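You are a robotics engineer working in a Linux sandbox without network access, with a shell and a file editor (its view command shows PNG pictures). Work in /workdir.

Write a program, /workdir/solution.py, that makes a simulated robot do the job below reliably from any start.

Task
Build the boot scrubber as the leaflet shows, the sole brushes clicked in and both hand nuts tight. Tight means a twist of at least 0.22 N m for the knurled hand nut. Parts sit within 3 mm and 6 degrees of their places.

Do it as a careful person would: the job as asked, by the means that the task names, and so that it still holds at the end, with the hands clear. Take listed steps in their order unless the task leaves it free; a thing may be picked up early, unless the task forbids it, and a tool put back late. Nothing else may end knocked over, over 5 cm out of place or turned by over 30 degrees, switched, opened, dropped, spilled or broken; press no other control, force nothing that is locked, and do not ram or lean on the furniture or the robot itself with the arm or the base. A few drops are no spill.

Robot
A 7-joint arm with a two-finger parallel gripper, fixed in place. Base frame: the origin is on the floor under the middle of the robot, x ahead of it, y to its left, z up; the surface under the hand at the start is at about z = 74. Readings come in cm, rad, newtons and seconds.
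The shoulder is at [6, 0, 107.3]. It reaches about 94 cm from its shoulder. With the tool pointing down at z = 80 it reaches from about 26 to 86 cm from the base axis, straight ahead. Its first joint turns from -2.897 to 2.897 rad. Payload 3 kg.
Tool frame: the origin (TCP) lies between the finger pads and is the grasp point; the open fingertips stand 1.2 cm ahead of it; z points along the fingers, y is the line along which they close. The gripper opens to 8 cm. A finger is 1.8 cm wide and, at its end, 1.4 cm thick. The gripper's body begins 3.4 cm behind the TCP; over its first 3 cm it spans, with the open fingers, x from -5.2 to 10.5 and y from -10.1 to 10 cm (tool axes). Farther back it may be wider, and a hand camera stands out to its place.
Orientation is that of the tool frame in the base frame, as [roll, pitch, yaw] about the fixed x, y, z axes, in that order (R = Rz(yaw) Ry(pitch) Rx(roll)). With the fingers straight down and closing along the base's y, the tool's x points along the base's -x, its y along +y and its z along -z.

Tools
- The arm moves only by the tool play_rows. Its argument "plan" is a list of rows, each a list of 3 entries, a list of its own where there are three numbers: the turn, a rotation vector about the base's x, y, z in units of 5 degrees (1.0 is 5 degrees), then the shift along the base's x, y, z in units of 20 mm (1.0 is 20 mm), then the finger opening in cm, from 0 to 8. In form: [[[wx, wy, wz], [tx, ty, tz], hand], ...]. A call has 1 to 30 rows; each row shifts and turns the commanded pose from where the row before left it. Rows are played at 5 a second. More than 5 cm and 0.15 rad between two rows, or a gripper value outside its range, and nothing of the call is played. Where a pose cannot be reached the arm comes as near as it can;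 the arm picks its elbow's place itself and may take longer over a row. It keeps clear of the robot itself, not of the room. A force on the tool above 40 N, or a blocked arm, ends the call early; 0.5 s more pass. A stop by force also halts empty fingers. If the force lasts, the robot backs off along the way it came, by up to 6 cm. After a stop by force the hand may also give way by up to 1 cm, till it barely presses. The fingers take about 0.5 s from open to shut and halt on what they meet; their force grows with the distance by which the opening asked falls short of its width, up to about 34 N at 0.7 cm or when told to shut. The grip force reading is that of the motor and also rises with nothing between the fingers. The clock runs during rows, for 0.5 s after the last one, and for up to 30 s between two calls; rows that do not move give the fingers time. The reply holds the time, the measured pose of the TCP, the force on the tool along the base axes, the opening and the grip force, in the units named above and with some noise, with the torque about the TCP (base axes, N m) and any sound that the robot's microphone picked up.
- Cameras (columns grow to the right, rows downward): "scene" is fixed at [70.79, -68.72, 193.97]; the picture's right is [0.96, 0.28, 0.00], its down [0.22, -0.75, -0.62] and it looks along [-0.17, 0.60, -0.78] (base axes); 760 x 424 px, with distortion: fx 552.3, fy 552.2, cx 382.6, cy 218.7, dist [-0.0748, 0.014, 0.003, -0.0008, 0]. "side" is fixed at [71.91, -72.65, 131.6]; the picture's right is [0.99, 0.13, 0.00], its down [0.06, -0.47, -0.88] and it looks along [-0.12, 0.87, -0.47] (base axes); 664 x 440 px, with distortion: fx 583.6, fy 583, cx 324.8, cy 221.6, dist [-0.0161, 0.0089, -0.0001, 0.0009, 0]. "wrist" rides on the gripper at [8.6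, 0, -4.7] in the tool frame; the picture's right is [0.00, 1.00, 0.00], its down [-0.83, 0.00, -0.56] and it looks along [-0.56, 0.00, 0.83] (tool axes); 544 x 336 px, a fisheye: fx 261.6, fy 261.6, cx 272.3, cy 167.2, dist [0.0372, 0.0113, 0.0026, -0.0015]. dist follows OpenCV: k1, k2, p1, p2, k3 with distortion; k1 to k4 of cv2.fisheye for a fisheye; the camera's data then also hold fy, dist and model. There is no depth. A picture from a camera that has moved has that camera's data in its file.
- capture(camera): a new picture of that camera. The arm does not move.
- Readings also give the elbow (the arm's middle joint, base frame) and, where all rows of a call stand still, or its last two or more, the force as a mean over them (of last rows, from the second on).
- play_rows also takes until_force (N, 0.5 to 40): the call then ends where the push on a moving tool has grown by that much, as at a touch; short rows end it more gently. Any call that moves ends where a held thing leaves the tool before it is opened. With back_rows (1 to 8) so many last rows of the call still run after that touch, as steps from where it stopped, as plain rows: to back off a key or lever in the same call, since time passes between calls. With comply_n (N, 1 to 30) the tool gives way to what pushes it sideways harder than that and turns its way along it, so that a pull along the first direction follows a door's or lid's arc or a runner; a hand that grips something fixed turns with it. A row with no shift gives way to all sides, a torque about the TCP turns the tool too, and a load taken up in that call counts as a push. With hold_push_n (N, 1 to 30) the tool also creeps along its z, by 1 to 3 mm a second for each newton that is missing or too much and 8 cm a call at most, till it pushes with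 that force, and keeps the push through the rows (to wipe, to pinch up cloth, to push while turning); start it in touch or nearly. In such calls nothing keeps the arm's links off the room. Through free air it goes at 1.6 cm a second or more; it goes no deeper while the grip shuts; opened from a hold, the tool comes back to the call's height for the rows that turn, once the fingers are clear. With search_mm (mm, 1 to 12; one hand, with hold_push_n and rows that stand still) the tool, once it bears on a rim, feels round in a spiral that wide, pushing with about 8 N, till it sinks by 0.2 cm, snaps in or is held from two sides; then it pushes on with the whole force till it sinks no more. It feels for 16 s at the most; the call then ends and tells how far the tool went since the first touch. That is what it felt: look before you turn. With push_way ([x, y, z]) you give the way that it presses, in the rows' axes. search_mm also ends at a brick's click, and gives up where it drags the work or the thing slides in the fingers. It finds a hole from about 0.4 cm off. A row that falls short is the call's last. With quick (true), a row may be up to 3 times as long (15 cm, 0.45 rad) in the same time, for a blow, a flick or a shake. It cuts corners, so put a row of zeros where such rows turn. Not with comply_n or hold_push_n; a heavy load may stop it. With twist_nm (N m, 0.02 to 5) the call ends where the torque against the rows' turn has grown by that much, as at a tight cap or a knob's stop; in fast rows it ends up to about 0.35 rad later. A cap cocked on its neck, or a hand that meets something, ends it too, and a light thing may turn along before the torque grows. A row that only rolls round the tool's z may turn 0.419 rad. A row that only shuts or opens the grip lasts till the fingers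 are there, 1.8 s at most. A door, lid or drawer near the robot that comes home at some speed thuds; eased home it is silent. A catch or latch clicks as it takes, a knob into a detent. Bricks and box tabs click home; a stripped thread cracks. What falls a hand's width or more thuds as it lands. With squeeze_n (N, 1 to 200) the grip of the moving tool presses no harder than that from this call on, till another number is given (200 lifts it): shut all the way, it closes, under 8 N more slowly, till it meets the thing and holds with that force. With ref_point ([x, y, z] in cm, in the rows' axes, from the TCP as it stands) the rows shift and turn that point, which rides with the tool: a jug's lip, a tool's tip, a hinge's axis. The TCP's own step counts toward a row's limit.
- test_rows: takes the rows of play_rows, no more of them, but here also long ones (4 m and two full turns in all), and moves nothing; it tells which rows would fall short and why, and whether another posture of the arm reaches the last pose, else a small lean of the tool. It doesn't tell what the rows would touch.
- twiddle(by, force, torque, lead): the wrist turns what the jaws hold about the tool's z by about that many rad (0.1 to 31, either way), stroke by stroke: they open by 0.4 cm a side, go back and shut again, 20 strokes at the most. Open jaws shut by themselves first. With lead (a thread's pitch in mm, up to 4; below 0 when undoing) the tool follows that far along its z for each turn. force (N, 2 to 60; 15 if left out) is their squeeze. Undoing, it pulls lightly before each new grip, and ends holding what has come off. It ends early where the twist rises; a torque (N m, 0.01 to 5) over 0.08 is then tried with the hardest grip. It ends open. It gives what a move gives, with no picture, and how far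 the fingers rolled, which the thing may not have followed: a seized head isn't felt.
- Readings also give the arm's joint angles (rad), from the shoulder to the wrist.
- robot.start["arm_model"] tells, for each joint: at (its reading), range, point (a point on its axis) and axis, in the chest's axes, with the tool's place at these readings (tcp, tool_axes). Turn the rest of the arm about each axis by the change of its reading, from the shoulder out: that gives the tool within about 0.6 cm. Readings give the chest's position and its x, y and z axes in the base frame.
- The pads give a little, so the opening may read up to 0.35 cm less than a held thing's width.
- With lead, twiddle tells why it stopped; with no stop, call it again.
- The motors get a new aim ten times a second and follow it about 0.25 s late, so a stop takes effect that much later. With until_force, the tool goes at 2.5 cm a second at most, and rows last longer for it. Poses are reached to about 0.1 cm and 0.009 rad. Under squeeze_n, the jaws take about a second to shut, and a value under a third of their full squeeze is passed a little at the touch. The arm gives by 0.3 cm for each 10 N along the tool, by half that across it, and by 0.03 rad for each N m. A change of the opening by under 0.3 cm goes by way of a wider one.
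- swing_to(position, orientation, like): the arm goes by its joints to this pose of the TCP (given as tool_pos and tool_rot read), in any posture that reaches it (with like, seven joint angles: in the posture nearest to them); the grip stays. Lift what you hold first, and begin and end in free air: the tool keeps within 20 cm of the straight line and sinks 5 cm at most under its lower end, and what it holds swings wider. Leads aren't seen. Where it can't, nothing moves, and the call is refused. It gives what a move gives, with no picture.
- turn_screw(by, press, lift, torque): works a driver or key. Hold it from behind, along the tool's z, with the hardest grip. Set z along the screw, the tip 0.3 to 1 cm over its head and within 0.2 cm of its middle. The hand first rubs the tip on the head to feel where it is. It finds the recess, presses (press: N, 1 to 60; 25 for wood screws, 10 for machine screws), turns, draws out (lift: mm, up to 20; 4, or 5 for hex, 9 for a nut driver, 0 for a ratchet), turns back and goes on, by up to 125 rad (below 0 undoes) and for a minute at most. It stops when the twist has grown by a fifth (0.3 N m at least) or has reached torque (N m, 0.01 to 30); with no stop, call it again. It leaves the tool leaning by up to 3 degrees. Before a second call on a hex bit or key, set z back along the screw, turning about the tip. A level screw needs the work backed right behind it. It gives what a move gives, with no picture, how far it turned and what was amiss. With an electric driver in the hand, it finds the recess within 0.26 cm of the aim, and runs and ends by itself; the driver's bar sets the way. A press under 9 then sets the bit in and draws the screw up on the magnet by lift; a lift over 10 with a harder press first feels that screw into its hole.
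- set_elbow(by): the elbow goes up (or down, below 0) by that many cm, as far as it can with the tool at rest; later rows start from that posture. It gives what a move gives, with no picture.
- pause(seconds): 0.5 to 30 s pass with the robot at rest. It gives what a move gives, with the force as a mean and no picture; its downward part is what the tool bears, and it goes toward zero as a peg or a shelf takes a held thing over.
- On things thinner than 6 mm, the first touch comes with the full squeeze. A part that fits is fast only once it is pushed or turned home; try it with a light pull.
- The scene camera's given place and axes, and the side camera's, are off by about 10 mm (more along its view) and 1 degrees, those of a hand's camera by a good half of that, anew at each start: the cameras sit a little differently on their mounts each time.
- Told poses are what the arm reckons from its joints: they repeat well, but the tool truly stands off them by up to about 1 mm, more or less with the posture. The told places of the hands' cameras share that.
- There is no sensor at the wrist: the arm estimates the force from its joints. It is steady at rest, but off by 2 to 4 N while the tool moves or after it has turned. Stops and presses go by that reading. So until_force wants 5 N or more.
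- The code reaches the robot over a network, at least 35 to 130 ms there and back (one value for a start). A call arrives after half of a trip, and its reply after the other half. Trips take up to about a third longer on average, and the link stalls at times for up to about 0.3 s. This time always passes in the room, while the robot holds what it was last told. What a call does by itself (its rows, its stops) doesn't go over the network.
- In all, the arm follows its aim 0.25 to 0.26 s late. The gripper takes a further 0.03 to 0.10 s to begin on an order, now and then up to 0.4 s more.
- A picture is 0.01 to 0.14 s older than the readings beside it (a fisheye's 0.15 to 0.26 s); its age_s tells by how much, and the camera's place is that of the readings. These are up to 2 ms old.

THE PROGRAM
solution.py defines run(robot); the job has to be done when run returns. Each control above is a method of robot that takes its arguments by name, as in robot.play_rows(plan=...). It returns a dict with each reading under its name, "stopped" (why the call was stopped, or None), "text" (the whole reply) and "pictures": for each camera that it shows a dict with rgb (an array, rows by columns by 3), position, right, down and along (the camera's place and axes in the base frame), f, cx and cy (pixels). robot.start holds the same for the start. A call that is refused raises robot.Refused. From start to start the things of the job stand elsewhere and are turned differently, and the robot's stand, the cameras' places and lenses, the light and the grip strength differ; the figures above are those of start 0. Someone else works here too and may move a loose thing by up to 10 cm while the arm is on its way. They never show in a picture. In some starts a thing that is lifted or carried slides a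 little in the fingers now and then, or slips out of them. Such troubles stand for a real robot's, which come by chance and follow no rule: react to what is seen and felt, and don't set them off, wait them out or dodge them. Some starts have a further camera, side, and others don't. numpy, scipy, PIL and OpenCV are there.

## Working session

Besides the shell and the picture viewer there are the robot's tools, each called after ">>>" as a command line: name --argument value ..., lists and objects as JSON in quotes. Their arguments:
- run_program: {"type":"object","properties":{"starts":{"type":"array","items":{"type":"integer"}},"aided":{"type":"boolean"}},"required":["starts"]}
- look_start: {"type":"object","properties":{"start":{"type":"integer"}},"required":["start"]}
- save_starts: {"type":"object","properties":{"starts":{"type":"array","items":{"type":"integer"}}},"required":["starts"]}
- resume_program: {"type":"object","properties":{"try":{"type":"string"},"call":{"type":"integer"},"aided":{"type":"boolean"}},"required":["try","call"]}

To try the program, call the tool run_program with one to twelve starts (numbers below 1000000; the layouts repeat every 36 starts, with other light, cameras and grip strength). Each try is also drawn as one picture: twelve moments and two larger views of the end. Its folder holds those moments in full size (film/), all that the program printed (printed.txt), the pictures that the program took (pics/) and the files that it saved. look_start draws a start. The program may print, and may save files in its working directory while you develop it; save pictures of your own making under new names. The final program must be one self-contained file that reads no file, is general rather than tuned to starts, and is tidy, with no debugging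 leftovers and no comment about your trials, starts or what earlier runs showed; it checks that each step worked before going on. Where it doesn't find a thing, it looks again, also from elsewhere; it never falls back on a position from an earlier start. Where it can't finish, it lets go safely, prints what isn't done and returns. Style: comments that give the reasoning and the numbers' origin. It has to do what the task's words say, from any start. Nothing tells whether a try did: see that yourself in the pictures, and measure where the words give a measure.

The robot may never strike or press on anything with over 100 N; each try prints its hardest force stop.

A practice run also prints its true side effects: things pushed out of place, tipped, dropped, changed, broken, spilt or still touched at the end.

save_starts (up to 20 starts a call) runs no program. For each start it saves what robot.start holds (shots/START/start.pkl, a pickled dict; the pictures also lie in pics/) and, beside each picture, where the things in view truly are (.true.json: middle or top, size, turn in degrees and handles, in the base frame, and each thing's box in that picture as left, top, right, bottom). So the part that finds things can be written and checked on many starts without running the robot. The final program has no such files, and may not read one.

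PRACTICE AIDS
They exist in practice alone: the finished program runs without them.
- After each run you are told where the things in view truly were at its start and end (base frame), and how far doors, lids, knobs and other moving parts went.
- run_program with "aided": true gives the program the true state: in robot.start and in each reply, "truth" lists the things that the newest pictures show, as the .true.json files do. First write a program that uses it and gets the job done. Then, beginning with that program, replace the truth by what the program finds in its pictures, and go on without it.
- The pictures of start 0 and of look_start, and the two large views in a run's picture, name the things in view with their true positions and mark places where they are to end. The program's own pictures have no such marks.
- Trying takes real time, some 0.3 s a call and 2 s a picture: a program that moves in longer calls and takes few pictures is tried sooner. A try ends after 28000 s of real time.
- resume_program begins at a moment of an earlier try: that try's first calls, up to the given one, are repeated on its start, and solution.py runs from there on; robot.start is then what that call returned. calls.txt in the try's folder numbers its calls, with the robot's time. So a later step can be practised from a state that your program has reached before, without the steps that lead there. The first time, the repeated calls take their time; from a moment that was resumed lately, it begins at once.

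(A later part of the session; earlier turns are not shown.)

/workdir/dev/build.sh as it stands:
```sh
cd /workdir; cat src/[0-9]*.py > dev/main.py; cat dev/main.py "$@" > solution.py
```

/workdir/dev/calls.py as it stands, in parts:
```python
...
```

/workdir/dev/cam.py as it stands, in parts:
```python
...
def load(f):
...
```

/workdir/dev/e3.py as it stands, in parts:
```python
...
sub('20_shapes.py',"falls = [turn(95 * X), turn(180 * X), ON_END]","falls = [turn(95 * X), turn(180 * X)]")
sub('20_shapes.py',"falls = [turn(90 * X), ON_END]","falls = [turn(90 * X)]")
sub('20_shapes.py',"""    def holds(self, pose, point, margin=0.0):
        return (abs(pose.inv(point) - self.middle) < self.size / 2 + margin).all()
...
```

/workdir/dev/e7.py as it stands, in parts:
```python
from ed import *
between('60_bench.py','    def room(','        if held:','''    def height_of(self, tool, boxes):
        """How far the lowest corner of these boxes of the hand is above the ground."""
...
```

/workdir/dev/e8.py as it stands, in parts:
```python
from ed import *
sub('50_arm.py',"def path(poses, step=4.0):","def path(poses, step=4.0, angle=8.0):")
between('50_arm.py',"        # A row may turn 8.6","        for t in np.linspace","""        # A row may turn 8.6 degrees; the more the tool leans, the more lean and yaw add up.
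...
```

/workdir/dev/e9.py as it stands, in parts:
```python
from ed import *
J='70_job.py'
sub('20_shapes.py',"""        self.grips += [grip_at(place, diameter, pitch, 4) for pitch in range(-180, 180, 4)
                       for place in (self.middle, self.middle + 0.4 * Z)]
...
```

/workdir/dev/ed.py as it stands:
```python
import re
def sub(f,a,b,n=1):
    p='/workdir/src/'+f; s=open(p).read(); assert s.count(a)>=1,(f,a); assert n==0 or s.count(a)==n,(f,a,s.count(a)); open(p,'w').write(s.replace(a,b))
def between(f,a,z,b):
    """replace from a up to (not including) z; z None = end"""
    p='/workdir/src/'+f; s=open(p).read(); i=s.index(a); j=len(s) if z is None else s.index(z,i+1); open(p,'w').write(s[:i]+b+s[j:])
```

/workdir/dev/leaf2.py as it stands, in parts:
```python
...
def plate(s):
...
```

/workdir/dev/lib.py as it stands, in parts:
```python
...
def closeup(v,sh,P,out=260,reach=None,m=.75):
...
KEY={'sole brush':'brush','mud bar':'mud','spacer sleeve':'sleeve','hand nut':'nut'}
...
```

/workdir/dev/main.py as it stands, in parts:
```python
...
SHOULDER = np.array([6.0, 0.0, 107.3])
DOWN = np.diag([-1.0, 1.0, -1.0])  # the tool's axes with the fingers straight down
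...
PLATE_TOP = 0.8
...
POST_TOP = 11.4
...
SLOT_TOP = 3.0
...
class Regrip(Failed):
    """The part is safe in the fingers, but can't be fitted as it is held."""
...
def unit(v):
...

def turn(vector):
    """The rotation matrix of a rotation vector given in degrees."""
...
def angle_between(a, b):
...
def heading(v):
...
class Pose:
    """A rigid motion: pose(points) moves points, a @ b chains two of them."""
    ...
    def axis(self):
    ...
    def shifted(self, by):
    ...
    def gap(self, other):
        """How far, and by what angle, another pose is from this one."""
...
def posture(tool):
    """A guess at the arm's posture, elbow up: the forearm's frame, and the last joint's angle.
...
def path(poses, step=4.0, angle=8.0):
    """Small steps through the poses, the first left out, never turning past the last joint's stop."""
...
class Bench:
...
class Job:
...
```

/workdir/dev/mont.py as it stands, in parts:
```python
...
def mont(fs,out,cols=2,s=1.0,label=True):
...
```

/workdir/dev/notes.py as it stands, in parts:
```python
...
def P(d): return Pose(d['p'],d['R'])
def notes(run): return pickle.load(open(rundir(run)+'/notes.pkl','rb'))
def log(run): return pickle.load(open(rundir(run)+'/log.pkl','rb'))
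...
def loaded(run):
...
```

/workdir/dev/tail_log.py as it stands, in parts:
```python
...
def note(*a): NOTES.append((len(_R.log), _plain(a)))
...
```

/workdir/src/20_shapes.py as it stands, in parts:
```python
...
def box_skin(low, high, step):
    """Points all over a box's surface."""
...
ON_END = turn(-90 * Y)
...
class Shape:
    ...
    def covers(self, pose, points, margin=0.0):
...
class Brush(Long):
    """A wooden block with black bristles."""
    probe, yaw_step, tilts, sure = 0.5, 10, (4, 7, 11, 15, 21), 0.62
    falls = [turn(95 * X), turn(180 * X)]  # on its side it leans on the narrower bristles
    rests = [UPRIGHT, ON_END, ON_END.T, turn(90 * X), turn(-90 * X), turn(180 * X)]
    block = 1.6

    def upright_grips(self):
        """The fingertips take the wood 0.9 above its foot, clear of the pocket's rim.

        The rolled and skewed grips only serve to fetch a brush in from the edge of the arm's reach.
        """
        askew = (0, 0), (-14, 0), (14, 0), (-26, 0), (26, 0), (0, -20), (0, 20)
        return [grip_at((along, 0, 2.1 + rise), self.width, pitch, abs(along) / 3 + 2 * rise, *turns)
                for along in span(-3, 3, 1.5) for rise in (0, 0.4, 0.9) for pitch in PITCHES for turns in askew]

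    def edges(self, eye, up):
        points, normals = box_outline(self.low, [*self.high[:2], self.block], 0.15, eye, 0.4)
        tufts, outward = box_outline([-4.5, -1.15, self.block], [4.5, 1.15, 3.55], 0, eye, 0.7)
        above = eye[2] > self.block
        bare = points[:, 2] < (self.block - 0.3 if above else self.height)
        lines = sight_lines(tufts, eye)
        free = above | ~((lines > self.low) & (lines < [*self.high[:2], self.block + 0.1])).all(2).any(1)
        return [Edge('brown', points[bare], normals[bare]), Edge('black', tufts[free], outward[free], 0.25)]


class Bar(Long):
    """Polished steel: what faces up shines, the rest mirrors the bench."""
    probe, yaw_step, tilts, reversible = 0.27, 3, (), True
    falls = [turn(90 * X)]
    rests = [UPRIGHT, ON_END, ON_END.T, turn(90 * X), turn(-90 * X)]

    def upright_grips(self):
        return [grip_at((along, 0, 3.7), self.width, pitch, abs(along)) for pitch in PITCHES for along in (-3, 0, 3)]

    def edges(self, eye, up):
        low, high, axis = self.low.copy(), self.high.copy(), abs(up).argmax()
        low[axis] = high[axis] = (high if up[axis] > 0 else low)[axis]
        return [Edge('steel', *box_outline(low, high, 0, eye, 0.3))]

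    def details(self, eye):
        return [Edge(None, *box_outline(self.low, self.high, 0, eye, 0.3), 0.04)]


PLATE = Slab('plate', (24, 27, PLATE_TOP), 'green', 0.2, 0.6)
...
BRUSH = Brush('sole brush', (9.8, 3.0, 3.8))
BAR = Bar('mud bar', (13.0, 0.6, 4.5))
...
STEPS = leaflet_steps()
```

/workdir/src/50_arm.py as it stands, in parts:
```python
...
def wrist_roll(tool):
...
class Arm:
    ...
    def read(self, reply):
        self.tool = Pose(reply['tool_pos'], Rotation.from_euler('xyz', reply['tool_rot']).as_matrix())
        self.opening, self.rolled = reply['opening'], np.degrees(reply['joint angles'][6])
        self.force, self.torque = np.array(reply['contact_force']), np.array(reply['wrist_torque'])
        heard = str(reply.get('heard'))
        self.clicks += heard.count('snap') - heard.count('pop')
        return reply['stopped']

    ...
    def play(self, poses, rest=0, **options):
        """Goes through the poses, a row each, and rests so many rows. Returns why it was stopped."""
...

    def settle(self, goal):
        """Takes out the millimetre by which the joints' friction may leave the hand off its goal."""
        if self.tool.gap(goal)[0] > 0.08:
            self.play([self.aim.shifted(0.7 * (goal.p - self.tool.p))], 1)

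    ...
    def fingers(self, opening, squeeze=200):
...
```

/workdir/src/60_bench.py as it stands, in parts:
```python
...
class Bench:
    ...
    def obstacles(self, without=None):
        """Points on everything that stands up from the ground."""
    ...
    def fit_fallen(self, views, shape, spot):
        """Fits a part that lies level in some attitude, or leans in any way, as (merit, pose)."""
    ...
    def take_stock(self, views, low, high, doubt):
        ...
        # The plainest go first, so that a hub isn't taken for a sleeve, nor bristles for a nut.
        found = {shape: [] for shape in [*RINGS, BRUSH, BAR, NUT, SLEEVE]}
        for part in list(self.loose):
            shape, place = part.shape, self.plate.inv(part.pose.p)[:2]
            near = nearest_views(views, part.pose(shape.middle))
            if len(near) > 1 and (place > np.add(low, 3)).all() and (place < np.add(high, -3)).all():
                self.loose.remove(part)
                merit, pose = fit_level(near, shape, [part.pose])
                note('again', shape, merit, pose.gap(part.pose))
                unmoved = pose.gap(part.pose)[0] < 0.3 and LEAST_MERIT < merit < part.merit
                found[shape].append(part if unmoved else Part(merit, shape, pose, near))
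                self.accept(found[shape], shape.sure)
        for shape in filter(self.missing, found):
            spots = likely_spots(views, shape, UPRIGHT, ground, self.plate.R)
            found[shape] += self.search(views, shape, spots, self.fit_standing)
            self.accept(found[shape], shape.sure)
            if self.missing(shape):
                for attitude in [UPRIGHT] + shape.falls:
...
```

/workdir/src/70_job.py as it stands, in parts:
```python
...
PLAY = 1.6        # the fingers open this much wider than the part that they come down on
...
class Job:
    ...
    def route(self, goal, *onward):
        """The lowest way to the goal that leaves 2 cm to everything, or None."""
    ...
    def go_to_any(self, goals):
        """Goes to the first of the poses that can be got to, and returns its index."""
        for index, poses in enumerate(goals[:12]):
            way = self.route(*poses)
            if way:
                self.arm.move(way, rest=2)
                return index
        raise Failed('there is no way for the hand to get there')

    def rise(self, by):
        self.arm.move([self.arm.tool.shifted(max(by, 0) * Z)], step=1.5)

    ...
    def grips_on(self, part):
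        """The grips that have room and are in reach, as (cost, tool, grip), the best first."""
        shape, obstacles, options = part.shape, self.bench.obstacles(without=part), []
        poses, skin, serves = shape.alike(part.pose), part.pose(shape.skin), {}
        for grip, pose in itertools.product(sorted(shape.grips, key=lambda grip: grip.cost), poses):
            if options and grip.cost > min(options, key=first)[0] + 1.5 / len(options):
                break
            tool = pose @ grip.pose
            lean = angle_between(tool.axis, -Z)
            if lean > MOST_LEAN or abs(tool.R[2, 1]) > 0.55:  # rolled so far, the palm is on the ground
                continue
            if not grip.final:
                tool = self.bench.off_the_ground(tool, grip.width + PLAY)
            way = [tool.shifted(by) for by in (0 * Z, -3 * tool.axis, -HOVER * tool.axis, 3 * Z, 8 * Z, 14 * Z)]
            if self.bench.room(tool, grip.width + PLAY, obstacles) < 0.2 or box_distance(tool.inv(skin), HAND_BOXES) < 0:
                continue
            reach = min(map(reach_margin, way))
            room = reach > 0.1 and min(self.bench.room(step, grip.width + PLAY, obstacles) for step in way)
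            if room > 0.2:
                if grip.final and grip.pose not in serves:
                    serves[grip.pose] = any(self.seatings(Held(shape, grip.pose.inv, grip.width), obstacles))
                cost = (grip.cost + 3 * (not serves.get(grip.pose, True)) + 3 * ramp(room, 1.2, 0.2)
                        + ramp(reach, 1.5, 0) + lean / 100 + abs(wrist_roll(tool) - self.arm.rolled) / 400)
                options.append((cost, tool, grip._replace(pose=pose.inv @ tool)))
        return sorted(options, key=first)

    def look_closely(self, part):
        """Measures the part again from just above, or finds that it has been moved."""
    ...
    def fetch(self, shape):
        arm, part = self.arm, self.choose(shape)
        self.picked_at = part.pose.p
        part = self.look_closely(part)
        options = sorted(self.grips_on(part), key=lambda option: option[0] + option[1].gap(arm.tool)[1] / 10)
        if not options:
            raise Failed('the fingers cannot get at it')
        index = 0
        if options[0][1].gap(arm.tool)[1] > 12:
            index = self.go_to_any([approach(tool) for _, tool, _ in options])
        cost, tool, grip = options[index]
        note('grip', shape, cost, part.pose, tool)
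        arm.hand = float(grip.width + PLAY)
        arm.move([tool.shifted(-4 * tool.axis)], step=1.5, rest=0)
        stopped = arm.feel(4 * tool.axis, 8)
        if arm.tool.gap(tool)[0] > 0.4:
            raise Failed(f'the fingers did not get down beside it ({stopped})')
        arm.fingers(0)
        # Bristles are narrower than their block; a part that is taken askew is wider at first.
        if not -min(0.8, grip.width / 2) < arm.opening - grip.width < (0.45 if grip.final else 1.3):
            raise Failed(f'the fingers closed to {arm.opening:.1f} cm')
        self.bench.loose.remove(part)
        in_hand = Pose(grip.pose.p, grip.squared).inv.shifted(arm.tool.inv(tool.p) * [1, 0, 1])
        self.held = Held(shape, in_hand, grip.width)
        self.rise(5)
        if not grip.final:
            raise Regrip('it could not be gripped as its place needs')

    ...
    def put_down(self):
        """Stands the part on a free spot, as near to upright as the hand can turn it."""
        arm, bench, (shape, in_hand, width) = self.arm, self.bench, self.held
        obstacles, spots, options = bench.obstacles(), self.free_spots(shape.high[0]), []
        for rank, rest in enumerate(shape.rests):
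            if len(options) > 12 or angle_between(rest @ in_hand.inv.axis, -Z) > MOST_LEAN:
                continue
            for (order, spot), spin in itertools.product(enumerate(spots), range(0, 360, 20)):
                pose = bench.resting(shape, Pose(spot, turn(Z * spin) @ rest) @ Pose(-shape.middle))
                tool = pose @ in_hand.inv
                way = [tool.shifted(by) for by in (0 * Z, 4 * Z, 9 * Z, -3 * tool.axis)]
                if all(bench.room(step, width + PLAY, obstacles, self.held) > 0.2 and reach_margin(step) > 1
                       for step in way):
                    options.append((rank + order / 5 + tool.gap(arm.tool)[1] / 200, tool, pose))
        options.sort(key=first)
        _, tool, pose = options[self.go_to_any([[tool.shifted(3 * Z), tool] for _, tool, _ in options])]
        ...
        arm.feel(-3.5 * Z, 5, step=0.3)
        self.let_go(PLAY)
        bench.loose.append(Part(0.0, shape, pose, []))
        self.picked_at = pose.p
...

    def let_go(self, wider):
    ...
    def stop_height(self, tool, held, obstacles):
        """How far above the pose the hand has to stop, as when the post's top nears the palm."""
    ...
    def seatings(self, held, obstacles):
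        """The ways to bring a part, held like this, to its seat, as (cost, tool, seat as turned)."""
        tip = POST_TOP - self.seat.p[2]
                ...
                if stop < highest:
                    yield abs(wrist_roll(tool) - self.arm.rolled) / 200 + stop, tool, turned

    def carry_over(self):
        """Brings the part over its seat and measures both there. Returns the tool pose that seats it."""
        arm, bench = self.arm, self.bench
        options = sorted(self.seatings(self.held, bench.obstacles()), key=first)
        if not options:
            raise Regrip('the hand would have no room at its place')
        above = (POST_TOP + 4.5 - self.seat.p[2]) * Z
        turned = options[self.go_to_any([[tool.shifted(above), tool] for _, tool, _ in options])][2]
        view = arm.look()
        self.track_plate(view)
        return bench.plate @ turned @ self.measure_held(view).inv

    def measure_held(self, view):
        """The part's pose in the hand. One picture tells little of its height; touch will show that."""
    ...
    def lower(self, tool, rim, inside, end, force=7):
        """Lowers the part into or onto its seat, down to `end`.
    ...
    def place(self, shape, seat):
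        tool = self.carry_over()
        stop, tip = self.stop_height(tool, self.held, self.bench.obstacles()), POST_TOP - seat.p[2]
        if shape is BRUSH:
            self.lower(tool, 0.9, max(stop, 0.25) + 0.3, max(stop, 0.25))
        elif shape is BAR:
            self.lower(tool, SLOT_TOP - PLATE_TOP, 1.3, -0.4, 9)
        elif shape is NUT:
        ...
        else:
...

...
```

```bash
cd /workdir/dev && export OMP_NUM_THREADS=1 && cat > w1.py <<'E'
from notes import *
def swivel(d):
    T=Pose(d['tool_pos'],Rotation.from_euler('xyz',d['tool_rot']).as_matrix()); w=posture(T)[0].p
    a=unit(w-SHOULDER); e=np.array(d['elbow'])-SHOULDER; e-=a*(a@e); up=unit(Z-a*a[2]); return np.degrees(np.arctan2(np.cross(up,e)@a,up@e))
if __name__=='__main__':
  for pat in sys.argv[1:]:
    for r in sorted(glob.glob('/workdir/runs/'+pat)):
        r=os.path.basename(r)
        try: L=[d for n,k,d in log(r) if 'joint angles' in d]
        except Exception: continue
        J=np.array([d['joint angles'] for d in L]); S=np.array([swivel(d) for d in L])
        print(r,len(L),'j1',J[:,0].min().round(1),J[:,0].max().round(1),'j3',J[:,2].min().round(1),J[:,2].max().round(1),'j5',J[:,4].min().round(1),J[:,4].max().round(1),'swivel',S.min().round(),S.max().round(),'short',sum('short' in d['text'] for d in L))
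E
python w1.py '013*' '014*' '016*'; python - <<'E'
from notes import *
L=log('016_start47')
print(L[77][2]['text'][-400:]); print(L[0][2]['arm_model'])
E
```

```text
013_start12 540 j1 -2.0 0.3 j3 -0.4 2.9 j5 -1.2 0.5 swivel -16.0 34.0 short 0
013_start15 540 j1 -0.6 1.5 j3 -1.1 0.7 j5 -1.1 0.7 swivel -29.0 35.0 short 0
013_start23 72 j1 0.1 1.2 j3 -0.5 0.1 j5 -0.4 0.6 swivel -27.0 3.0 short 0
013_start27 165 j1 -0.2 1.1 j3 -0.6 0.2 j5 -0.6 1.0 swivel -16.0 6.0 short 0
013_start3 470 j1 -1.3 0.7 j3 -0.4 1.0 j5 -0.8 0.5 swivel -15.0 27.0 short 0
013_start9 61 j1 0.0 1.3 j3 -0.4 0.2 j5 -0.5 1.2 swivel -29.0 3.0 short 0
014_start36 357 j1 -0.5 1.0 j3 -0.2 0.8 j5 -1.0 0.6 swivel -14.0 30.0 short 0
014_start45 123 j1 -0.4 0.8 j3 -0.3 0.9 j5 -1.0 0.9 swivel -8.0 27.0 short 0
014_start46 161 j1 -2.6 0.7 j3 -0.0 2.5 j5 -1.1 0.9 swivel -49.0 48.0 short 0
014_start47 108 j1 -2.2 -0.1 j3 -0.0 2.0 j5 -1.1 0.6 swivel -23.0 40.0 short 0
014_start48 443 j1 -0.8 1.0 j3 -0.9 0.2 j5 -1.4 0.8 swivel -25.0 22.0 short 0
014_start59 152 j1 -0.3 1.1 j3 -0.3 1.0 j5 -0.6 0.4 swivel -19.0 33.0 short 0
014_start60 398 j1 -0.5 1.2 j3 -0.5 0.8 j5 -0.8 1.7 swivel -23.0 28.0 short 0
014_start61 101 j1 -0.2 0.9 j3 -0.1 0.7 j5 -1.2 0.3 swivel -9.0 27.0 short 0
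014_start63 403 j1 -0.5 1.5 j3 -0.9 0.5 j5 -0.8 0.9 swivel -33.0 24.0 short 0
014_start69 564 j1 -0.4 1.1 j3 -0.4 0.8 j5 -1.1 0.9 swivel -18.0 29.0 short 0
016_start1 510 j1 -2.5 1.0 j3 -0.2 2.7 j5 -2.8 1.6 swivel -75.0 51.0 short 0
016_start12 113 j1 -0.9 0.3 j3 -0.8 0.8 j5 -0.7 2.7 swivel -30.0 18.0 short 0
016_start15 607 j1 -2.3 1.0 j3 -0.6 2.4 j5 -1.4 2.6 swivel -62.0 43.0 short 0
016_start3 590 j1 -2.1 0.5 j3 -0.4 1.7 j5 -1.4 2.7 swivel -22.0 53.0 short 0
016_start45 571 j1 -2.4 2.1 j3 -1.1 2.6 j5 -2.1 2.7 swivel -63.0 57.0 short 0
016_start47 159 j1 -2.9 -0.4 j3 -0.0 2.3 j5 -1.5 1.8 swivel -96.0 55.0 short 6
016_start61 117 j1 -0.4 0.9 j3 -0.1 1.0 j5 -1.5 2.0 swivel -14.0 34.0 short 0
016_start9 466 j1 -2.4 2.0 j3 -1.2 2.6 j5 -2.2 2.7 swivel -63.0 54.0 short 0
rce: 0.1
joint angles: [-2.859, -1.724, 1.669, 1.806, 1.745, 1.511, -1.37]
elbow: [38.2, 0.81, 101.59]
out of reach, approached as far as the arm can: row 8 (row 8: joint 1, 2 at its end (1 is at the shoulder); short by 0.6 cm and 0.0 rad)
joints allow a turn about the tool's z of: [3.316, -2.269]
chest position: [-0.01, 0.01, 107.31]
chest axes: [[1.0, 0.0, 0.0], [0.0, 1.0, 0.0], [0.0, 0.0, 1.0]]
{'at': [-1.17408, -0.34174, -0.02618, 2.5426, -0.01117, 0.93829, -1.19223], 'range': [[-2.86234, 2.86234], [-1.72788, 1.72788], [-2.86234, 2.86234], [0.10472, 3.03687], [-2.86234, 2.86234], [-0.57596, 3.12414], [-3.64774, 2.07694]], 'point': [[6.0, 0.0, 0.0], [6.0, 0.0, 0.0], [1.91, 9.77, 29.77], [4.71, 2.52, 32.54], [17.88, -30.86, 16.58], [17.88, -30.86, 16.58], [21.14, -39.06, 5.9]], 'axis': [[0.0, 0.0, 1.0], [0.9223, 0.3864, 0.0], [-0.1295, 0.3092, 0.9421], [0.9316, 0.3634, 0.0088], [0.2985, -0.7509, -0.5892], [0.9292, 0.3696, -0.0002], [0.0007, -0.0023, -1.0]], 'slides': [False, False, False, False, False, False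, False], 'tcp': [21.15, -39.09, -4.1], 'tool_axes': [[-1.0, 0.0001, -0.0007], [0.0001, 1.0, -0.0023], [0.0007, -0.0023, -1.0]]}
```

```bash
cd /workdir/dev && export OMP_NUM_THREADS=1 && python notes.py 016_start47 held,close,stock,again,plate 960 1030 | cut -c1-170; echo; python notes.py 016_start12 close,grip,down,again,stock,trouble,held | grep -v -e ring -e sleeve -e nut -e bar | cut -c1-170 | tail -32;  echo; python notes.py 016_start61 close,grip,down,again,stock,trouble,held | grep -v -e ring -e sleeve -e nut -e bar | cut -c1-170 | tail -22
```

```text
985 again mud bar 0.82 [0.11962877991969333, 0.6560727578160305]
988 close brush 0.50 [ 0.06 -0.17 0.01][-0.1 0.2 2.8]
995 plate 0.54 [-0.14 0.04 0.01][0. 0. 0.1] 0.00
995 held brush 0.45 [0.07 0.19 0.43][-0. 0. 0.]
1019 stock sole brush 0.59[ 40. -11.]t0 0.55[ 40. -11.]t0 0.54[ 51. -11.]t3 0.39[ 53. -11.]t116
1022 close brush 0.58 [ 0.14 0.13 -0. ][ 0.1 0. -0.5]

42 again sole brush 0.60 [0.035855465793957285, 0.42360238986072773]
42 stock sole brush 0.81[ 39. -43.]t0 0.60[ 30. -47.]t7 0.59[ 30. -47.]t7 0.53[ 31. -47.]t11
45 close brush 0.76 [ 0.01 -0.02 -0. ][-0. -0. 0.5]
45 grip brush 0.0 tilt 0 lean 0 [ 47.7 -47.4 76.6]
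52 trouble sole brush TUMBLED
62 again sole brush 0.86 [0.013654756655637727, 0.10977997181423213]
62 again sole brush 0.76 [0.07347560557867447, 0.5936785904372613]
62 stock sole brush 0.86[ 59. -49.]t0 0.81[ 39. -43.]t0 0.76[ 48. -39.]t95 0.60[ 48. -39.]t96
65 close brush 0.77 [-0.08 -0.05 -0.01][ 0. -0. -0.4]
65 grip brush 0.0 tilt 0 lean 0 [ 58.6 -49.1 76.7]
72 held brush 0.64 [ 0.01 0.09 -0.1 ][ 0. -0. -0.]
82 close brush 0.70 [ 0.03 0.2 -0.01][-0.1 -0. -0.6]
82 grip brush 0.6 tilt 7 lean 7 [ 30.2 -47.5 76.5]
89 held brush 0.58 [ 0.04 0.05 -0.14][-0. -0. 0.]
99 close brush 0.72 [0.06 0. 0. ][-0. 0. -1.]
99 grip brush 1.8 tilt 0 lean 10 [ 39.1 -46. 76.7]
106 held brush 0.30 [-0.01 -0.01 0. ][ 0. 0. -0.]
106 trouble sole brush it has turned in the fingers
109 down brush tilt 0 lean 10 [ 41.2 -33. 76.9]
121 again sole brush 0.86 [0.10790663674303895, 0.6543181299847339]
121 again sole brush 0.79 [0.1308676703852356, 0.42653154329225224]
124 close brush 0.83 [-0.03 0.15 -0. ][0. 0. 0.]
124 grip brush 0.4 tilt 0 lean 0 [ 40.7 -30. 76.7]
131 held brush 0.53 [ 0.1 -0.26 -0.06][-0. -0. 0.]
141 close brush 0.86 [ 0.17 -0.03 -0.17][ 0. 0.9 -0. ]
141 grip brush 16.5 tilt 95 lean 21 [ 46.1 -39.8 76.5]
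145 trouble sole brush it could not be gripped as its place needs
148 down brush tilt 90 lean 70 [ 47.1 -43.5 81. ]
161 again sole brush 0.46 [0.3915164850994702, 0.8954533049173627]
161 stock sole brush 0.46[ 48. -45.]t90 0.27[ 47. -47.]t95 0.27[ 46. -47.]t95 0.25[ 51. -44.]t95
188 stock sole brush 0.25[49. -8.]t0 0.24[49. -8.]t0 0.15[22. 19.]t0 0.11[73. 38.]t0
212 stock sole brush 0.29[51. -9.]t15 0.23[47. -9.]t19 0.21[57. -9.]t0 0.20[50. 43.]t95

72 close brush 0.82 [-0.04 -0.03 -0. ][ 0. -0. 0.]
72 grip brush 0.3 tilt 0 lean 0 [72.9 1.8 76.6]
79 held brush 0.59 [ 0.06 0.11 -0.38][ 0. -0. -0.]
91 close brush 0.71 [-0.04 -0.07 -0. ][-0. -0. -0.4]
91 grip brush 0.5 tilt 0 lean 0 [84.4 0.5 76.6]
98 held brush 0.54 [ 0.04 0.12 -0.04][-0. -0. 0.]
108 close brush 0.61 [0.08 0.23 0.03][-0.1 -0.2 1.9]
108 grip brush 2.6 tilt 8 lean 19 [87.4 14.3 76.4]
112 trouble sole brush the hand would have no room at its place
115 down brush tilt 0 lean 20 [32.8 31.9 76.6]
127 again sole brush 0.83 [0.15680108577985047, 0.46254684309695004]
130 close brush 0.80 [ 0.01 -0.04 -0. ][ 0. -0. -0.]
130 grip brush 0.1 tilt 0 lean 0 [34.1 31.2 76.7]
137 held brush 0.58 [-0.13 0.09 -0.26][-0. -0. 0.]
147 close brush 0.50 [ 0.04 -0.01 0.01][-0. -0.3 0.1]
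147 grip brush 18.8 tilt 94 lean 38 [54.9 3.3 76.5]
151 trouble sole brush it could not be gripped as its place needs
154 down brush tilt 90 lean 50 [34.2 30.5 82.5]
166 again sole brush 0.44 [0.2921744102081061, 3.373179560879082]
166 stock sole brush 0.66[54. 24.]t9 0.44[33. 31.]t90 0.43[56. 28.]t15 0.41[55. 27.]t51
193 stock sole brush 0.59[62. 32.]t5 0.27[58. 33.]t0 0.26[54. 29.]t0 0.26[59. 24.]t0
214 stock sole brush 0.54[62. 32.]t2 0.22[51. 23.]t0 0.21[36. 34.]t180 0.20[35. 34.]t95
```

```bash
cd /workdir/dev && export OMP_NUM_THREADS=1 && cat mont.py; python notes.py 016_start1 close,grip,down,again,stock,trouble,check,lower | tail -60 | grep -e ' bar' -e lower | cut -c1-150 | tail -22; echo;  python notes.py 016_start15 close,grip,down,again,stock,trouble,check,lower | tail -150 | grep -e ' bar' -e lower | cut -c1-150 | tail -42 | head -32
```

```text
import sys,cv2,numpy as np
def mont(fs,out,cols=2,s=1.0,label=True):
    ims=[]
    for f in fs:
        im=cv2.imread(f) if isinstance(f,str) else f
        if s!=1: im=cv2.resize(im,None,fx=s,fy=s,interpolation=cv2.INTER_CUBIC if s>1 else cv2.INTER_AREA)
        if isinstance(f,str) and label: cv2.putText(im,f.split('/')[-1][:9],(3,14),0,.5,(0,255,255),1)
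        ims.append(im)
    h=max(i.shape[0] for i in ims);w=max(i.shape[1] for i in ims)
    rows=(len(ims)+cols-1)//cols
    M=np.zeros((rows*h,cols*w,3),np.uint8)
    for k,i in enumerate(ims): M[k//cols*h:k//cols*h+i.shape[0],k%cols*w:k%cols*w+i.shape[1]]=i
    cv2.imwrite('/workdir/view/'+out+'.png',M)
if __name__=='__main__': mont(sys.argv[4:],sys.argv[1],int(sys.argv[2]),float(sys.argv[3]))
694 close ud bar 0.85 [-0.07 0.01 -0.02][-0.5 -0.1 0.2]
694 grip ud bar 0.1 tilt 0 lean 0 [53.6 0. 78.2]
701 trouble mud bar TUMBLED
712 stock mud bar 0.95[64. 13.]t90 0.87[64. 13.]t92 0.87[64. 13.]t92 0.39[50. 17.]t90
715 close ud bar 0.99 [ 0.1 -0.06 -0.03][-0.2 -0. 0.5]
715 grip ud bar 16.5 tilt 90 lean 20 [65.5 10.4 76.1]
719 trouble mud bar it could not be gripped as its place needs
722 down ud bar tilt 90 lean 70 [67.3 12.4 82.5]
734 again mud bar 0.09 [0.47808810375803223, 1.0534821550669038]
734 stock mud bar 0.93[65. 4.]t91 0.86[65. 4.]t94 0.86[65. 4.]t94 0.40[49. 17.]t90
737 close ud bar 0.99 [ 0.11 -0.05 -0.04][-0.2 -0.1 0.2]
737 grip ud bar 16.5 tilt 91 lean 20 [67.1 2.4 76.2]
741 trouble mud bar it could not be gripped as its place needs
744 down ud bar tilt 90 lean 70 [67.3 12.5 82.6]
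757 again mud bar 0.71 [0.1320478555848111, 1.3829666531081157]
767 close ud bar -0.05 [-0.01 -0.01 0.08][-0.2 -0. -0.2]
767 trouble mud bar it is not where it was seen
779 stock mud bar 0.40[49. 17.]t90 0.33[61. 20.]t90 0.31[46. 21.]t0 0.29[46. 21.]t0
806 stock mud bar 0.37[51. 35.]t90 0.37[47. 29.]t0 0.36[46. 32.]t90 0.33[49. 35.]t0
830 stock mud bar 0.52[38. 26.]t0 0.49[37. 22.]t0 0.48[37. 22.]t0 0.43[36. 21.]t18
839 again mud bar 0.21 [0.3911017590829652, 0.919546728589875]
839 stock mud bar 0.55[44. 31.]t0 0.52[44. 31.]t0 0.51[37. 24.]t1 0.50[37. 24.]t1

680 close ud bar 0.24 [-0.14 -0.09 -0.01][-0.1 -0.1 0.5]
680 trouble mud bar it is not where it was seen
688 check mud bar [38.86 9.11 75.3 ][ -0. 0. -90.6] 0.93 [ 0.22 -0.34 0.43] 5.73
697 stock mud bar 0.74[39. 9.]t0 0.52[52. 5.]t0 0.38[42. 10.]t0 0.31[42. 13.]t0
700 close ud bar 0.85 [ 0. -0.27 -0.04][-0.8 -0.1 -1.4]
700 grip ud bar 0.2 tilt 1 lean 1 [38.9 9.1 79. ]
709 lower -0.40 True [ 0.07 -0.05 0.01] [0.3 0.7 2.7]
717 check mud bar [38.87 9.14 75.3 ][ -0. 0. -90.6] 0.93 [ 0.24 -0.3 0.4 ] 5.26
717 trouble mud bar it is not to be seen in its place
725 check mud bar [38.87 9.14 75.3 ][ -0. 0. -90.6] 0.93 [ 0.19 -0.34 0.51] 5.63
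734 stock mud bar 0.84[39. 9.]t0 0.34[53. 10.]t0 0.33[53. 13.]t0 0.32[53. 7.]t0
737 close ud bar 0.27 [ 0.23 -0.12 0.01][0.1 0.1 0.1]
737 trouble mud bar it is not where it was seen
746 check mud bar [38.87 9.14 75.3 ][ -0. 0. -90.6] 0.93 [ 0.25 -0.21 0.28] 4.56
755 stock mud bar 0.80[39. 9.]t0 0.50[52. 5.]t0 0.37[42. 10.]t0 0.28[49. 4.]t0
758 close ud bar 0.82 [ 0.11 -0.23 -0.02][ 0.1 -0.1 -1.8]
758 grip ud bar 0.0 tilt 1 lean 1 [38.8 9.1 79. ]
767 lower -0.40 True [ 0.05 -0.02 0.03] [ 0. -0.1 0. ]
775 check mud bar [38.87 9.17 75.3 ][ -0. 0. -90.7] 0.93 [ 0.16 -0.39 0.42] 5.78
775 trouble mud bar it is not to be seen in its place
783 check mud bar [38.87 9.17 75.3 ][ -0. 0. -90.7] 0.94 [ 0.24 -0.11 0.24] 6.30
792 stock mud bar 0.86[39. 9.]t0 0.38[53. 12.]t0 0.32[52. 11.]t0 0.29[53. 3.]t0
795 close ud bar 0.24 [-0.11 -0.08 -0.01][-0. -0. 0.9]
795 trouble mud bar it is not where it was seen
804 check mud bar [38.87 9.17 75.3 ][ -0. 0. -90.7] 0.93 [ 0.21 -0.28 0.35] 4.60
813 stock mud bar 0.77[39. 9.]t0 0.47[52. 6.]t0 0.29[49. 4.]t0 0.18[56. -0.]t0
816 close ud bar 0.79 [ 0.06 -0.26 -0.03][-0.6 -0. -1.6]
816 grip ud bar 0.1 tilt 1 lean 1 [38.9 9.1 79. ]
826 lower -0.40 True [-0. 0.01 -0.02] [ 0.4 -0.6 -0.6]
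834 check mud bar [38.91 9.23 75.3 ][ -0. 0. -90.8] 0.95 [ 0.18 -0.12 0.29] 5.07
834 trouble mud bar it is not to be seen in its place
842 check mud bar [38.91 9.23 75.3 ][ -0. 0. -90.8] 0.94 [ 0.18 -0.17 0.35] 5.24
```

```bash
cd /workdir/dev && export OMP_NUM_THREADS=1 && cat > w2.py <<'E'
from notes import *
ims=[]
for run,sh,lo,hi in (('016_start12',BRUSH,150,162),('016_start61',BRUSH,156,167),('016_start1',BAR,746,768),('016_start15',BAR,668,701)):
    V,B=loaded(run)
    pose=[P(n[2]) for i,n in notes(run) if n[0]=='down' and i<hi][-1]
    if run=='016_start15': pose=B.plate@STEPS[-1][1]
    vs=[v for v in V if lo<=v.i<=hi][-4:]
    for v in vs:
        print(run,v.i,[ (t['centre'],t['tilt'],t['yaw']) for t in v.truth or [] if KEY[sh.name] in t['name'] and np.linalg.norm(pose(sh.middle)-t['centre'])<12],pose(sh.middle).round(1))
    ims+=[closeup(v,sh,pose,250) for v in vs]+[np.zeros((250,250,3),np.uint8)]*(4-len(vs))
mont(ims,'a',4)
E
python w2.py; python calls.py 016_start1 757 768; python notes.py 016_start15 close,grip,down,trouble,check,lower 590 680 | cut -c1-130 | tail -14
```

```text
016_start12 154 [([46.4, -43.5, 79.4], 98, 138.0)] [ 46.7 -43.9  79.5]
016_start12 157 [([46.4, -43.5, 79.4], 98, 138.0)] [ 46.7 -43.9  79.5]
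016_start12 160 [([46.4, -43.5, 79.4], 98, 138.0)] [ 46.7 -43.9  79.5]
016_start61 159 [([35.0, 31.3, 79.4], 98, 178.0)] [34.2 31.3 79.5]
016_start61 162 [([35.0, 31.3, 79.4], 98, 178.0)] [34.2 31.3 79.5]
016_start61 165 [([35.0, 31.3, 79.4], 98, 178.0)] [34.2 31.3 79.5]
016_start1 750 [([67.4, 11.1, 81.1], 90, -89.0)] [67.3 11.  81.1]
016_start1 753 [([67.4, 11.1, 81.1], 90, -89.0)] [67.3 11.  81.1]
016_start1 756 [([67.4, 11.1, 81.1], 90, -89.0)] [67.3 11.  81.1]
016_start1 766 [([67.4, 11.1, 81.1], 90, -89.0)] [67.3 11.  81.1]
016_start15 690 [([38.9, 8.9, 78.6], 171, -90.0)] [39.   9.1 77.6]
016_start15 693 [([38.9, 8.9, 78.6], 171, -90.0)] [39.   9.1 77.6]
016_start15 696 [([38.9, 8.9, 78.6], 171, -90.0)] [39.   9.1 77.6]
016_start15 699 [([38.9, 8.9, 78.6], 171, -90.0)] [39.   9.1 77.6]
763 play 30 h2.2 >[50.6 21.1 94. ] o2.2 F[-2 1 2] 
764 play 30 h2.2 >[61.1 11.2 94. ] o2.2 F[-3 2 2] 
765 play 4 h2.2 >[61.1 11.2 87.7] o2.2 F[0 1 1] 
766 capt 0 camer=wrist
767 play 4 h2.2 >[61.2 11.3 91. ] o2.2 F[-1 1 2] 
591 trouble mud bar it could not be gripped as its place needs
594 down ud bar tilt 90 lean 70 [ 58. -21.3 81. ]
609 close ud bar 0.74 [-0.1 -0.08 -0. ][ 0.1 -0.2 -0.6]
609 grip ud bar 16.5 tilt 89 lean 20 [ 55.1 -13.1 76.2]
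613 trouble mud bar it could not be gripped as its place needs
626 down ud bar tilt 90 lean 70 [ 57.9 -18.2 81.1]
641 close ud bar 0.87 [-0.04 -0.02 -0.01][-0.6 -0.1 0.2]
641 grip ud bar 2.7 tilt 90 lean 70 [ 59.6 -19. 80.9]
652 lower -0.40 True [0.06 0.07 0.82] [-0.7 0.2 -1.9]
660 check mud bar [38.86 9.11 75.3 ][ -0. 0. -90.6] 0.94 [ 0.21 -0.3 0.43] 5.94
660 trouble mud bar it is not to be seen in its place
668 check mud bar [38.86 9.11 75.3 ][ -0. 0. -90.6] 0.93 [ 0.23 -0.33 0.38] 5.97
680 close ud bar 0.24 [-0.14 -0.09 -0.01][-0.1 -0.1 0.5]
680 trouble mud bar it is not where it was seen
```

View /workdir/view/a.png

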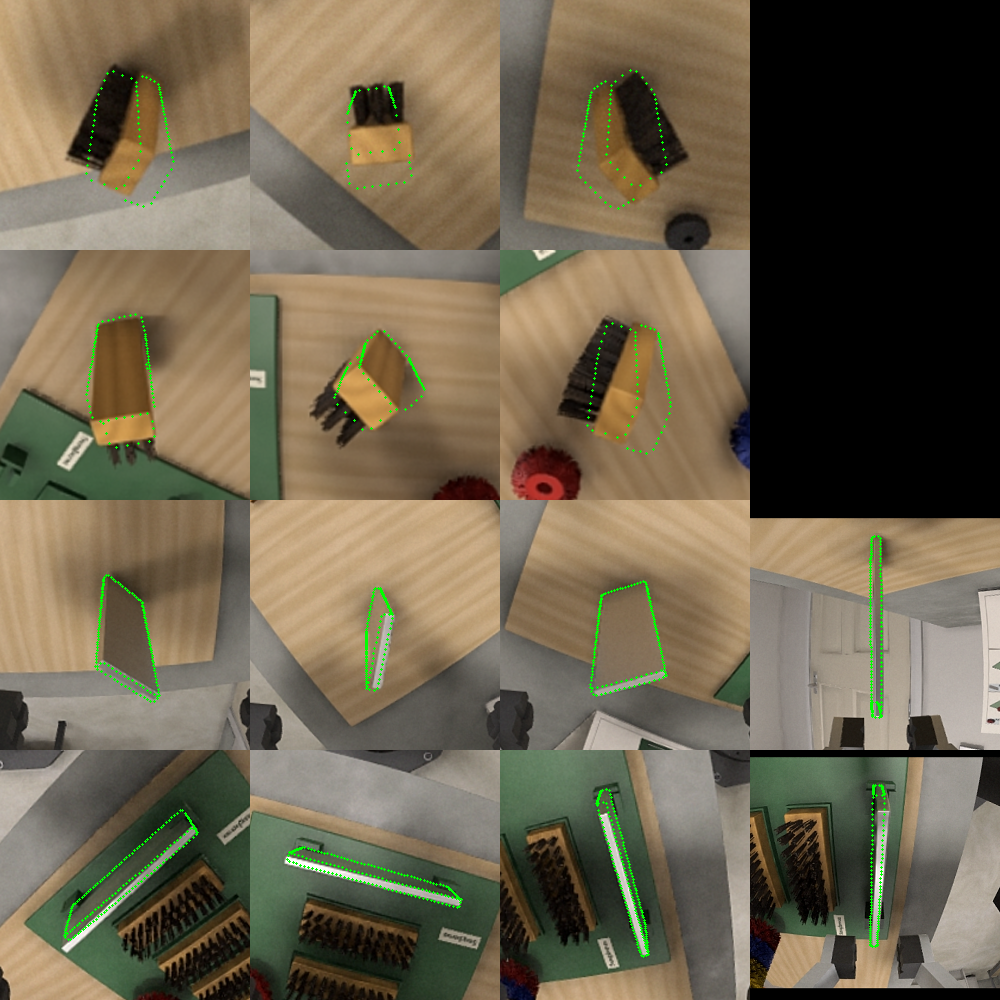

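```bash
cd /workdir/dev && export OMP_NUM_THREADS=1 && cat > e40.py <<'E'
from ed import *
A,J,S,B='50_arm.py','70_job.py','20_shapes.py','60_bench.py'
sub(A,"""        self.opening, self.rolled = reply['opening'], np.degrees(reply['joint angles'][6])
""","""        self.joints = np.degrees(reply['joint angles'])
        self.opening, self.rolled = reply['opening'], self.joints[6]
""")
sub(A,"""    def settle(self, goal):""",'''    def contorted(self):
        """Whether upper arm or forearm has twisted over, after which the joints soon meet their stops."""
        return abs(self.joints[2]) > 85 or abs(self.joints[4]) > 120

    def untwist(self, goal):
        """Swings to an upright pose, in the posture with the elbow up and neither link twisted."""
        like = np.radians([heading(goal.p - SHOULDER), -10, 0, 110, 0, 50, wrist_roll(goal)])
        self.read(self.robot.set_elbow(by=30))
        self.read(self.robot.swing_to(position=goal.p.tolist(), like=like.tolist(),
                                      orientation=Rotation.from_matrix(goal.R).as_euler('xyz').tolist()))
        self.aim = self.tool

    def settle(self, goal):''')
sub(J,'''        """Goes to the first of the poses that can be got to, and returns its index."""
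''','''        """Goes to the first of the poses that can be got to, and returns its index."""
        if self.arm.contorted():
            self.untwist()
''')
sub(J,'''    def rise(self, by):''','''    def untwist(self):
        """Sets the arm's posture right. A swing strays from the straight line, so it is done high up."""
        arm, towards = self.arm, turn(Z * heading(self.arm.tool.p - SHOULDER))
        goal = Pose(SHOULDER + towards @ (46, 0, 6), towards @ DOWN)
        arm.play(path([arm.aim] + (self.route(goal) or [Pose((*arm.aim.p[:2], goal.p[2]), arm.aim.R)])))
        arm.aim = arm.tool
        if arm.tool.p[2] > goal.p[2] - 6:
            try:
                arm.untwist(goal)
            except self.robot.Refused as why:
                print(f'The arm stays as it is: {why}')

    def rise(self, by):''')
# stop height from the plan
sub(J,"as (cost, tool, seat as turned).","as (cost, tool, seat as turned, stop).")
sub(J,"/ 200 + stop, tool, turned\n","/ 200 + stop, tool, turned, stop\n")
sub(J,'''"""Brings the part over its seat and measures both there. Returns the tool pose that seats it."""''',
'''"""Brings the part over its seat and measures both there.

        Returns the tool pose that seats it, and how far above that the hand has to stop.
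        """''')
sub(J,"""        turned = options[self.go_to_any([[tool.shifted(above), tool] for _, tool, _ in options])][2]
""","""        index = self.go_to_any([[tool.shifted(above), tool] for _, tool, *_ in options])
        turned, stop = options[index][2:]
""")
sub(J,"self.measure_held(view).inv\n","self.measure_held(view).inv, stop\n")
sub(J,"""        tool = self.carry_over()
        stop, tip = self.stop_height(tool, self.held, self.bench.obstacles()), POST_TOP - seat.p[2]
""","""        tool, stop = self.carry_over()
        tip = POST_TOP - seat.p[2]
""")
sub(J,"""        elif shape is BAR:
            self.lower(tool, SLOT_TOP - PLATE_TOP, 1.3, -0.4, 9)""","""        elif shape is BAR:  # with one end on a slot's wall it stops 0.8 high
            self.lower(tool, SLOT_TOP - PLATE_TOP, 0.5, -0.4, 9)""")
sub(J,"""        part = self.look_closely(part)
""","""        if angle_between(arm.tool.axis, -Z) < 55:  # the models tell how things look from above
            part = self.look_closely(part)
""")
sub(J,"""        if not grip.final:
            raise Regrip('it could not be gripped as its place needs')
""","""        if not grip.final:
            raise Regrip('it could not be gripped as its place needs')
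        if shape is BAR and (abs(part.pose.axis[2]) < 0.999 or PLATE.covers(self.bench.plate, part.pose.p)):
            raise Regrip('it did not stand level, and cannot be measured in the fingers')
""")
sub(J,"""        self.let_go(PLAY)
        bench.loose.append""","""        self.let_go(0.3)  # between the pads it settles without falling over
        arm.fingers(arm.hand + PLAY - 0.3)
        bench.loose.append""")
# shapes
sub(S,"""    falls = [turn(95 * X), turn(180 * X)]  # on its side it leans on the narrower bristles
""","""    falls = [turn(95 * X), turn(180 * X), turn(98 * Y)]  # on side or end it leans on the bristles
""")
sub(S,"""    block = 1.6

""","""    block = 1.6

    @cached_property
    def skin(self):
        return np.concatenate([box_skin(self.low, [*self.high[:2], self.block], 0.8),
                               box_skin([-4.6, -1.3, self.block + 0.7], [4.6, 1.3, self.height], 0.9)])

""")
sub(S,"for rise in (0, 0.4, 0.9)","for rise in (0, 0.4, 1.1)")
sub(S,"""    falls = [turn(90 * X)]
    rests""","""    falls = [turn(90 * X), ON_END]
    rests""")
sub(B,"""                note('again', shape, merit, pose.gap(part.pose))
""","""                if not part.views and merit < shape.sure:  # just put down, it may have settled otherwise
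                    merit, pose = self.fit_fallen(near, shape, part.pose)
                note('again', shape, merit, pose.gap(part.pose))
""")
E
python e40.py && cd .. && sh dev/build.sh dev/tail_log.py && cd dev && cat fake.py | head -70; for r in ../runs/01[346]_*; do python - $r <<'E'
import sys,pickle,numpy as np
try:
  N=pickle.load(open(sys.argv[1]+'/notes.pkl','rb')); print(sys.argv[1][8:],[np.round(n[3],2).tolist() for _,n in N if n[0]=='lower' and n[1]==-0.4][:2],end='; ')
except Exception: pass
E
done
```

```text
# kinematic dry run: survey pictures of a real run, then vision stubbed
from notes import *
class Fake:
    Refused=RuntimeError
    def __init__(s): s.T=Pose([45,10,104],DOWN); s.o=8; s.t=0; s.n=0; s.h=8
    def rep(s): return dict(tool_pos=s.T.p,tool_rot=Rotation.from_matrix(s.T.R).as_euler('xyz'),opening=s.o,**{'joint angles':[np.radians(wrist_roll(s.T))]*7},contact_force=[0,0,0],wrist_torque=[0,0,.5*(s.o<4)],stopped=None)
    def pause(s,seconds): return s.rep()
    def test_rows(s,plan): assert len(plan)<=30; return dict(text='ok')
    def capture(s,camera): return dict(pictures=dict(wrist=s.pic))
    def play_rows(s,plan,**k):
        assert 1<=len(plan)<=30; s.t+=.2*len(plan)+.6; s.n+=1
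        for w,t,h in plan:
            assert 0<=h<=8
            w=np.array(w)*5; assert np.linalg.norm(t)*2<=5 and np.linalg.norm(w)<=(24 if np.hypot(*w[:2])<1e-3 else 8.59),(w,t)
            s.T=Pose(s.T.p+np.array(t)*2,turn(w)@s.T.R)
            if h: s.h=h
            s.o=h or (s.w if s.w==3.7 else s.h-PLAY)
        return s.rep()
if __name__=='__main__':
  for run in sys.argv[2:]:
    vs,B=loaded(run); B.take_stock(vs[:10],*WHOLE_BENCH,.25); B.first_parts=list(B.loose)
    R=Fake(); R.pic=vs[0].picture; J=Job(R); J.bench=B; J.look_closely=lambda p:p; J.track_plate=lambda v:None; J.sits=lambda *a:J.rise(8) or J.fin; J.measure_held=lambda v:J.held.pose; J.clicked=lambda:True; J.fin=True
    def la(p):
        q=B.loose[-1]
        if isinstance(q.shape,Round):
            t=angle_between(q.pose.axis,Z); goal=0 if t<40 else 180 if t>150 else 90 if t>70 else 48
            B.loose[-1]=q._replace(pose=B.resting(q.shape,about(q.pose.p,unit(np.cross(Z,q.pose.axis))*(goal-t))@q.pose))
    J.look_around=la; done=set()
    for shp,seat in STEPS:
        R.w=shp.width; main.NOTES.clear(); t=time.time(); k=int(sys.argv[1])
        if k and len(B.stock(shp))==1:
            q=B.stock(shp)[0]; B.loose.remove(q); B.loose.append(q._replace(pose=B.resting(shp,Pose(q.pose.p+(shp is BAR)*5*B.plate.R[:,1],turn(Z*heading(q.pose.R[:,0]))@shp.falls[-min(k,len(shp.falls))])@Pose(-shp.middle))))
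        import io,contextlib
        try:
            with contextlib.redirect_stdout(io.StringIO()): J.fit(shp,seat)
        except GiveUp as e: print(e,set(n[2] for n in main.NOTES if n[0]=='trouble')); B.fitted.append((shp,seat)); J.held=None; B.loose=[p for p in B.loose if p.shape is not shp]
        S=[f'g{n[2]:.0f}/{angle_between(n[4].axis,-Z):.0f}' if n[0]=='grip' else f'down t{angle_between(n[2].axis,Z):.0f}/{angle_between(n[3].axis,-Z):.0f}' for n in main.NOTES if n[0] in('grip','down')]
        if len(S)>1: print(run[4:],shp.name,round(R.t),f'cpu{time.time()-t:.0f}',*S[:8])
013_start12 []; 013_start15 []; 013_start23 []; 013_start27 []; 013_start3 []; 013_start9 []; 014_start36 [[-0.02, -0.01, -0.12]]; 014_start45 []; 014_start46 []; 014_start47 []; 014_start48 [[-0.03, 0.05, -0.16]]; 014_start59 []; 014_start60 [[-0.04, -0.05, -0.43]]; 014_start61 []; 014_start63 [[0.02, -0.0, 1.86]]; 014_start69 [[0.01, 0.02, -0.1]]; 016_start1 []; 016_start12 []; 016_start15 [[0.06, 0.07, 0.82], [0.07, -0.05, 0.01]]; 016_start3 [[0.07, 0.04, 1.5], [0.07, -0.01, -0.03]]; 016_start45 [[-0.02, 0.03, 0.1]]; 016_start47 []; 016_start61 []; 016_start9 [[-0.08, -0.04, 0.0]]; 
```

```bash
cd /workdir/dev && export OMP_NUM_THREADS=1 && cat > tail_untwist.py <<'E'


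def run(robot):
    job = Job(robot); job.bench = Bench(Pose((45.5, -11, 74.6), turn(-90 * Z))); arm = job.arm
    read = arm.read
    def loud(reply):
        print(np.round(reply['tool_pos'], 1), np.round(reply['joint angles'], 2), reply['clock'], reply['stopped'], reply['text'][-330:-130] if 'swung' in reply['text'] or 'elbow went' in reply['text'] else '')
        return read(reply)
    arm.read = loud
    print(arm.joints, arm.contorted())
    job.untwist()
    print(arm.joints, arm.contorted())
    job.go_to_any([[Pose((48, -46, 83), DOWN)]])
E
cd .. && sh dev/build.sh dev/tail_untwist.py; sed -n 60,80p runs/016_start47/calls.txt | cut -c1-100
```

```text
60 98.0 s play_rows
61 98.2 s test_rows
62 101.0 s play_rows
63 101.1 s capture
64 103.5 s play_rows
65 105.9 s play_rows
66 107.0 s play_rows
67 108.4 s play_rows
68 109.6 s play_rows
69 111.9 s play_rows
70 112.9 s play_rows
71 113.9 s test_rows
72 114.0 s test_rows
73 114.1 s test_rows
74 119.5 s play_rows
75 119.5 s capture
76 121.1 s play_rows
77 123.3 s play_rows
78 124.5 s play_rows
79 127.2 s play_rows
80 127.3 s test_rows
```

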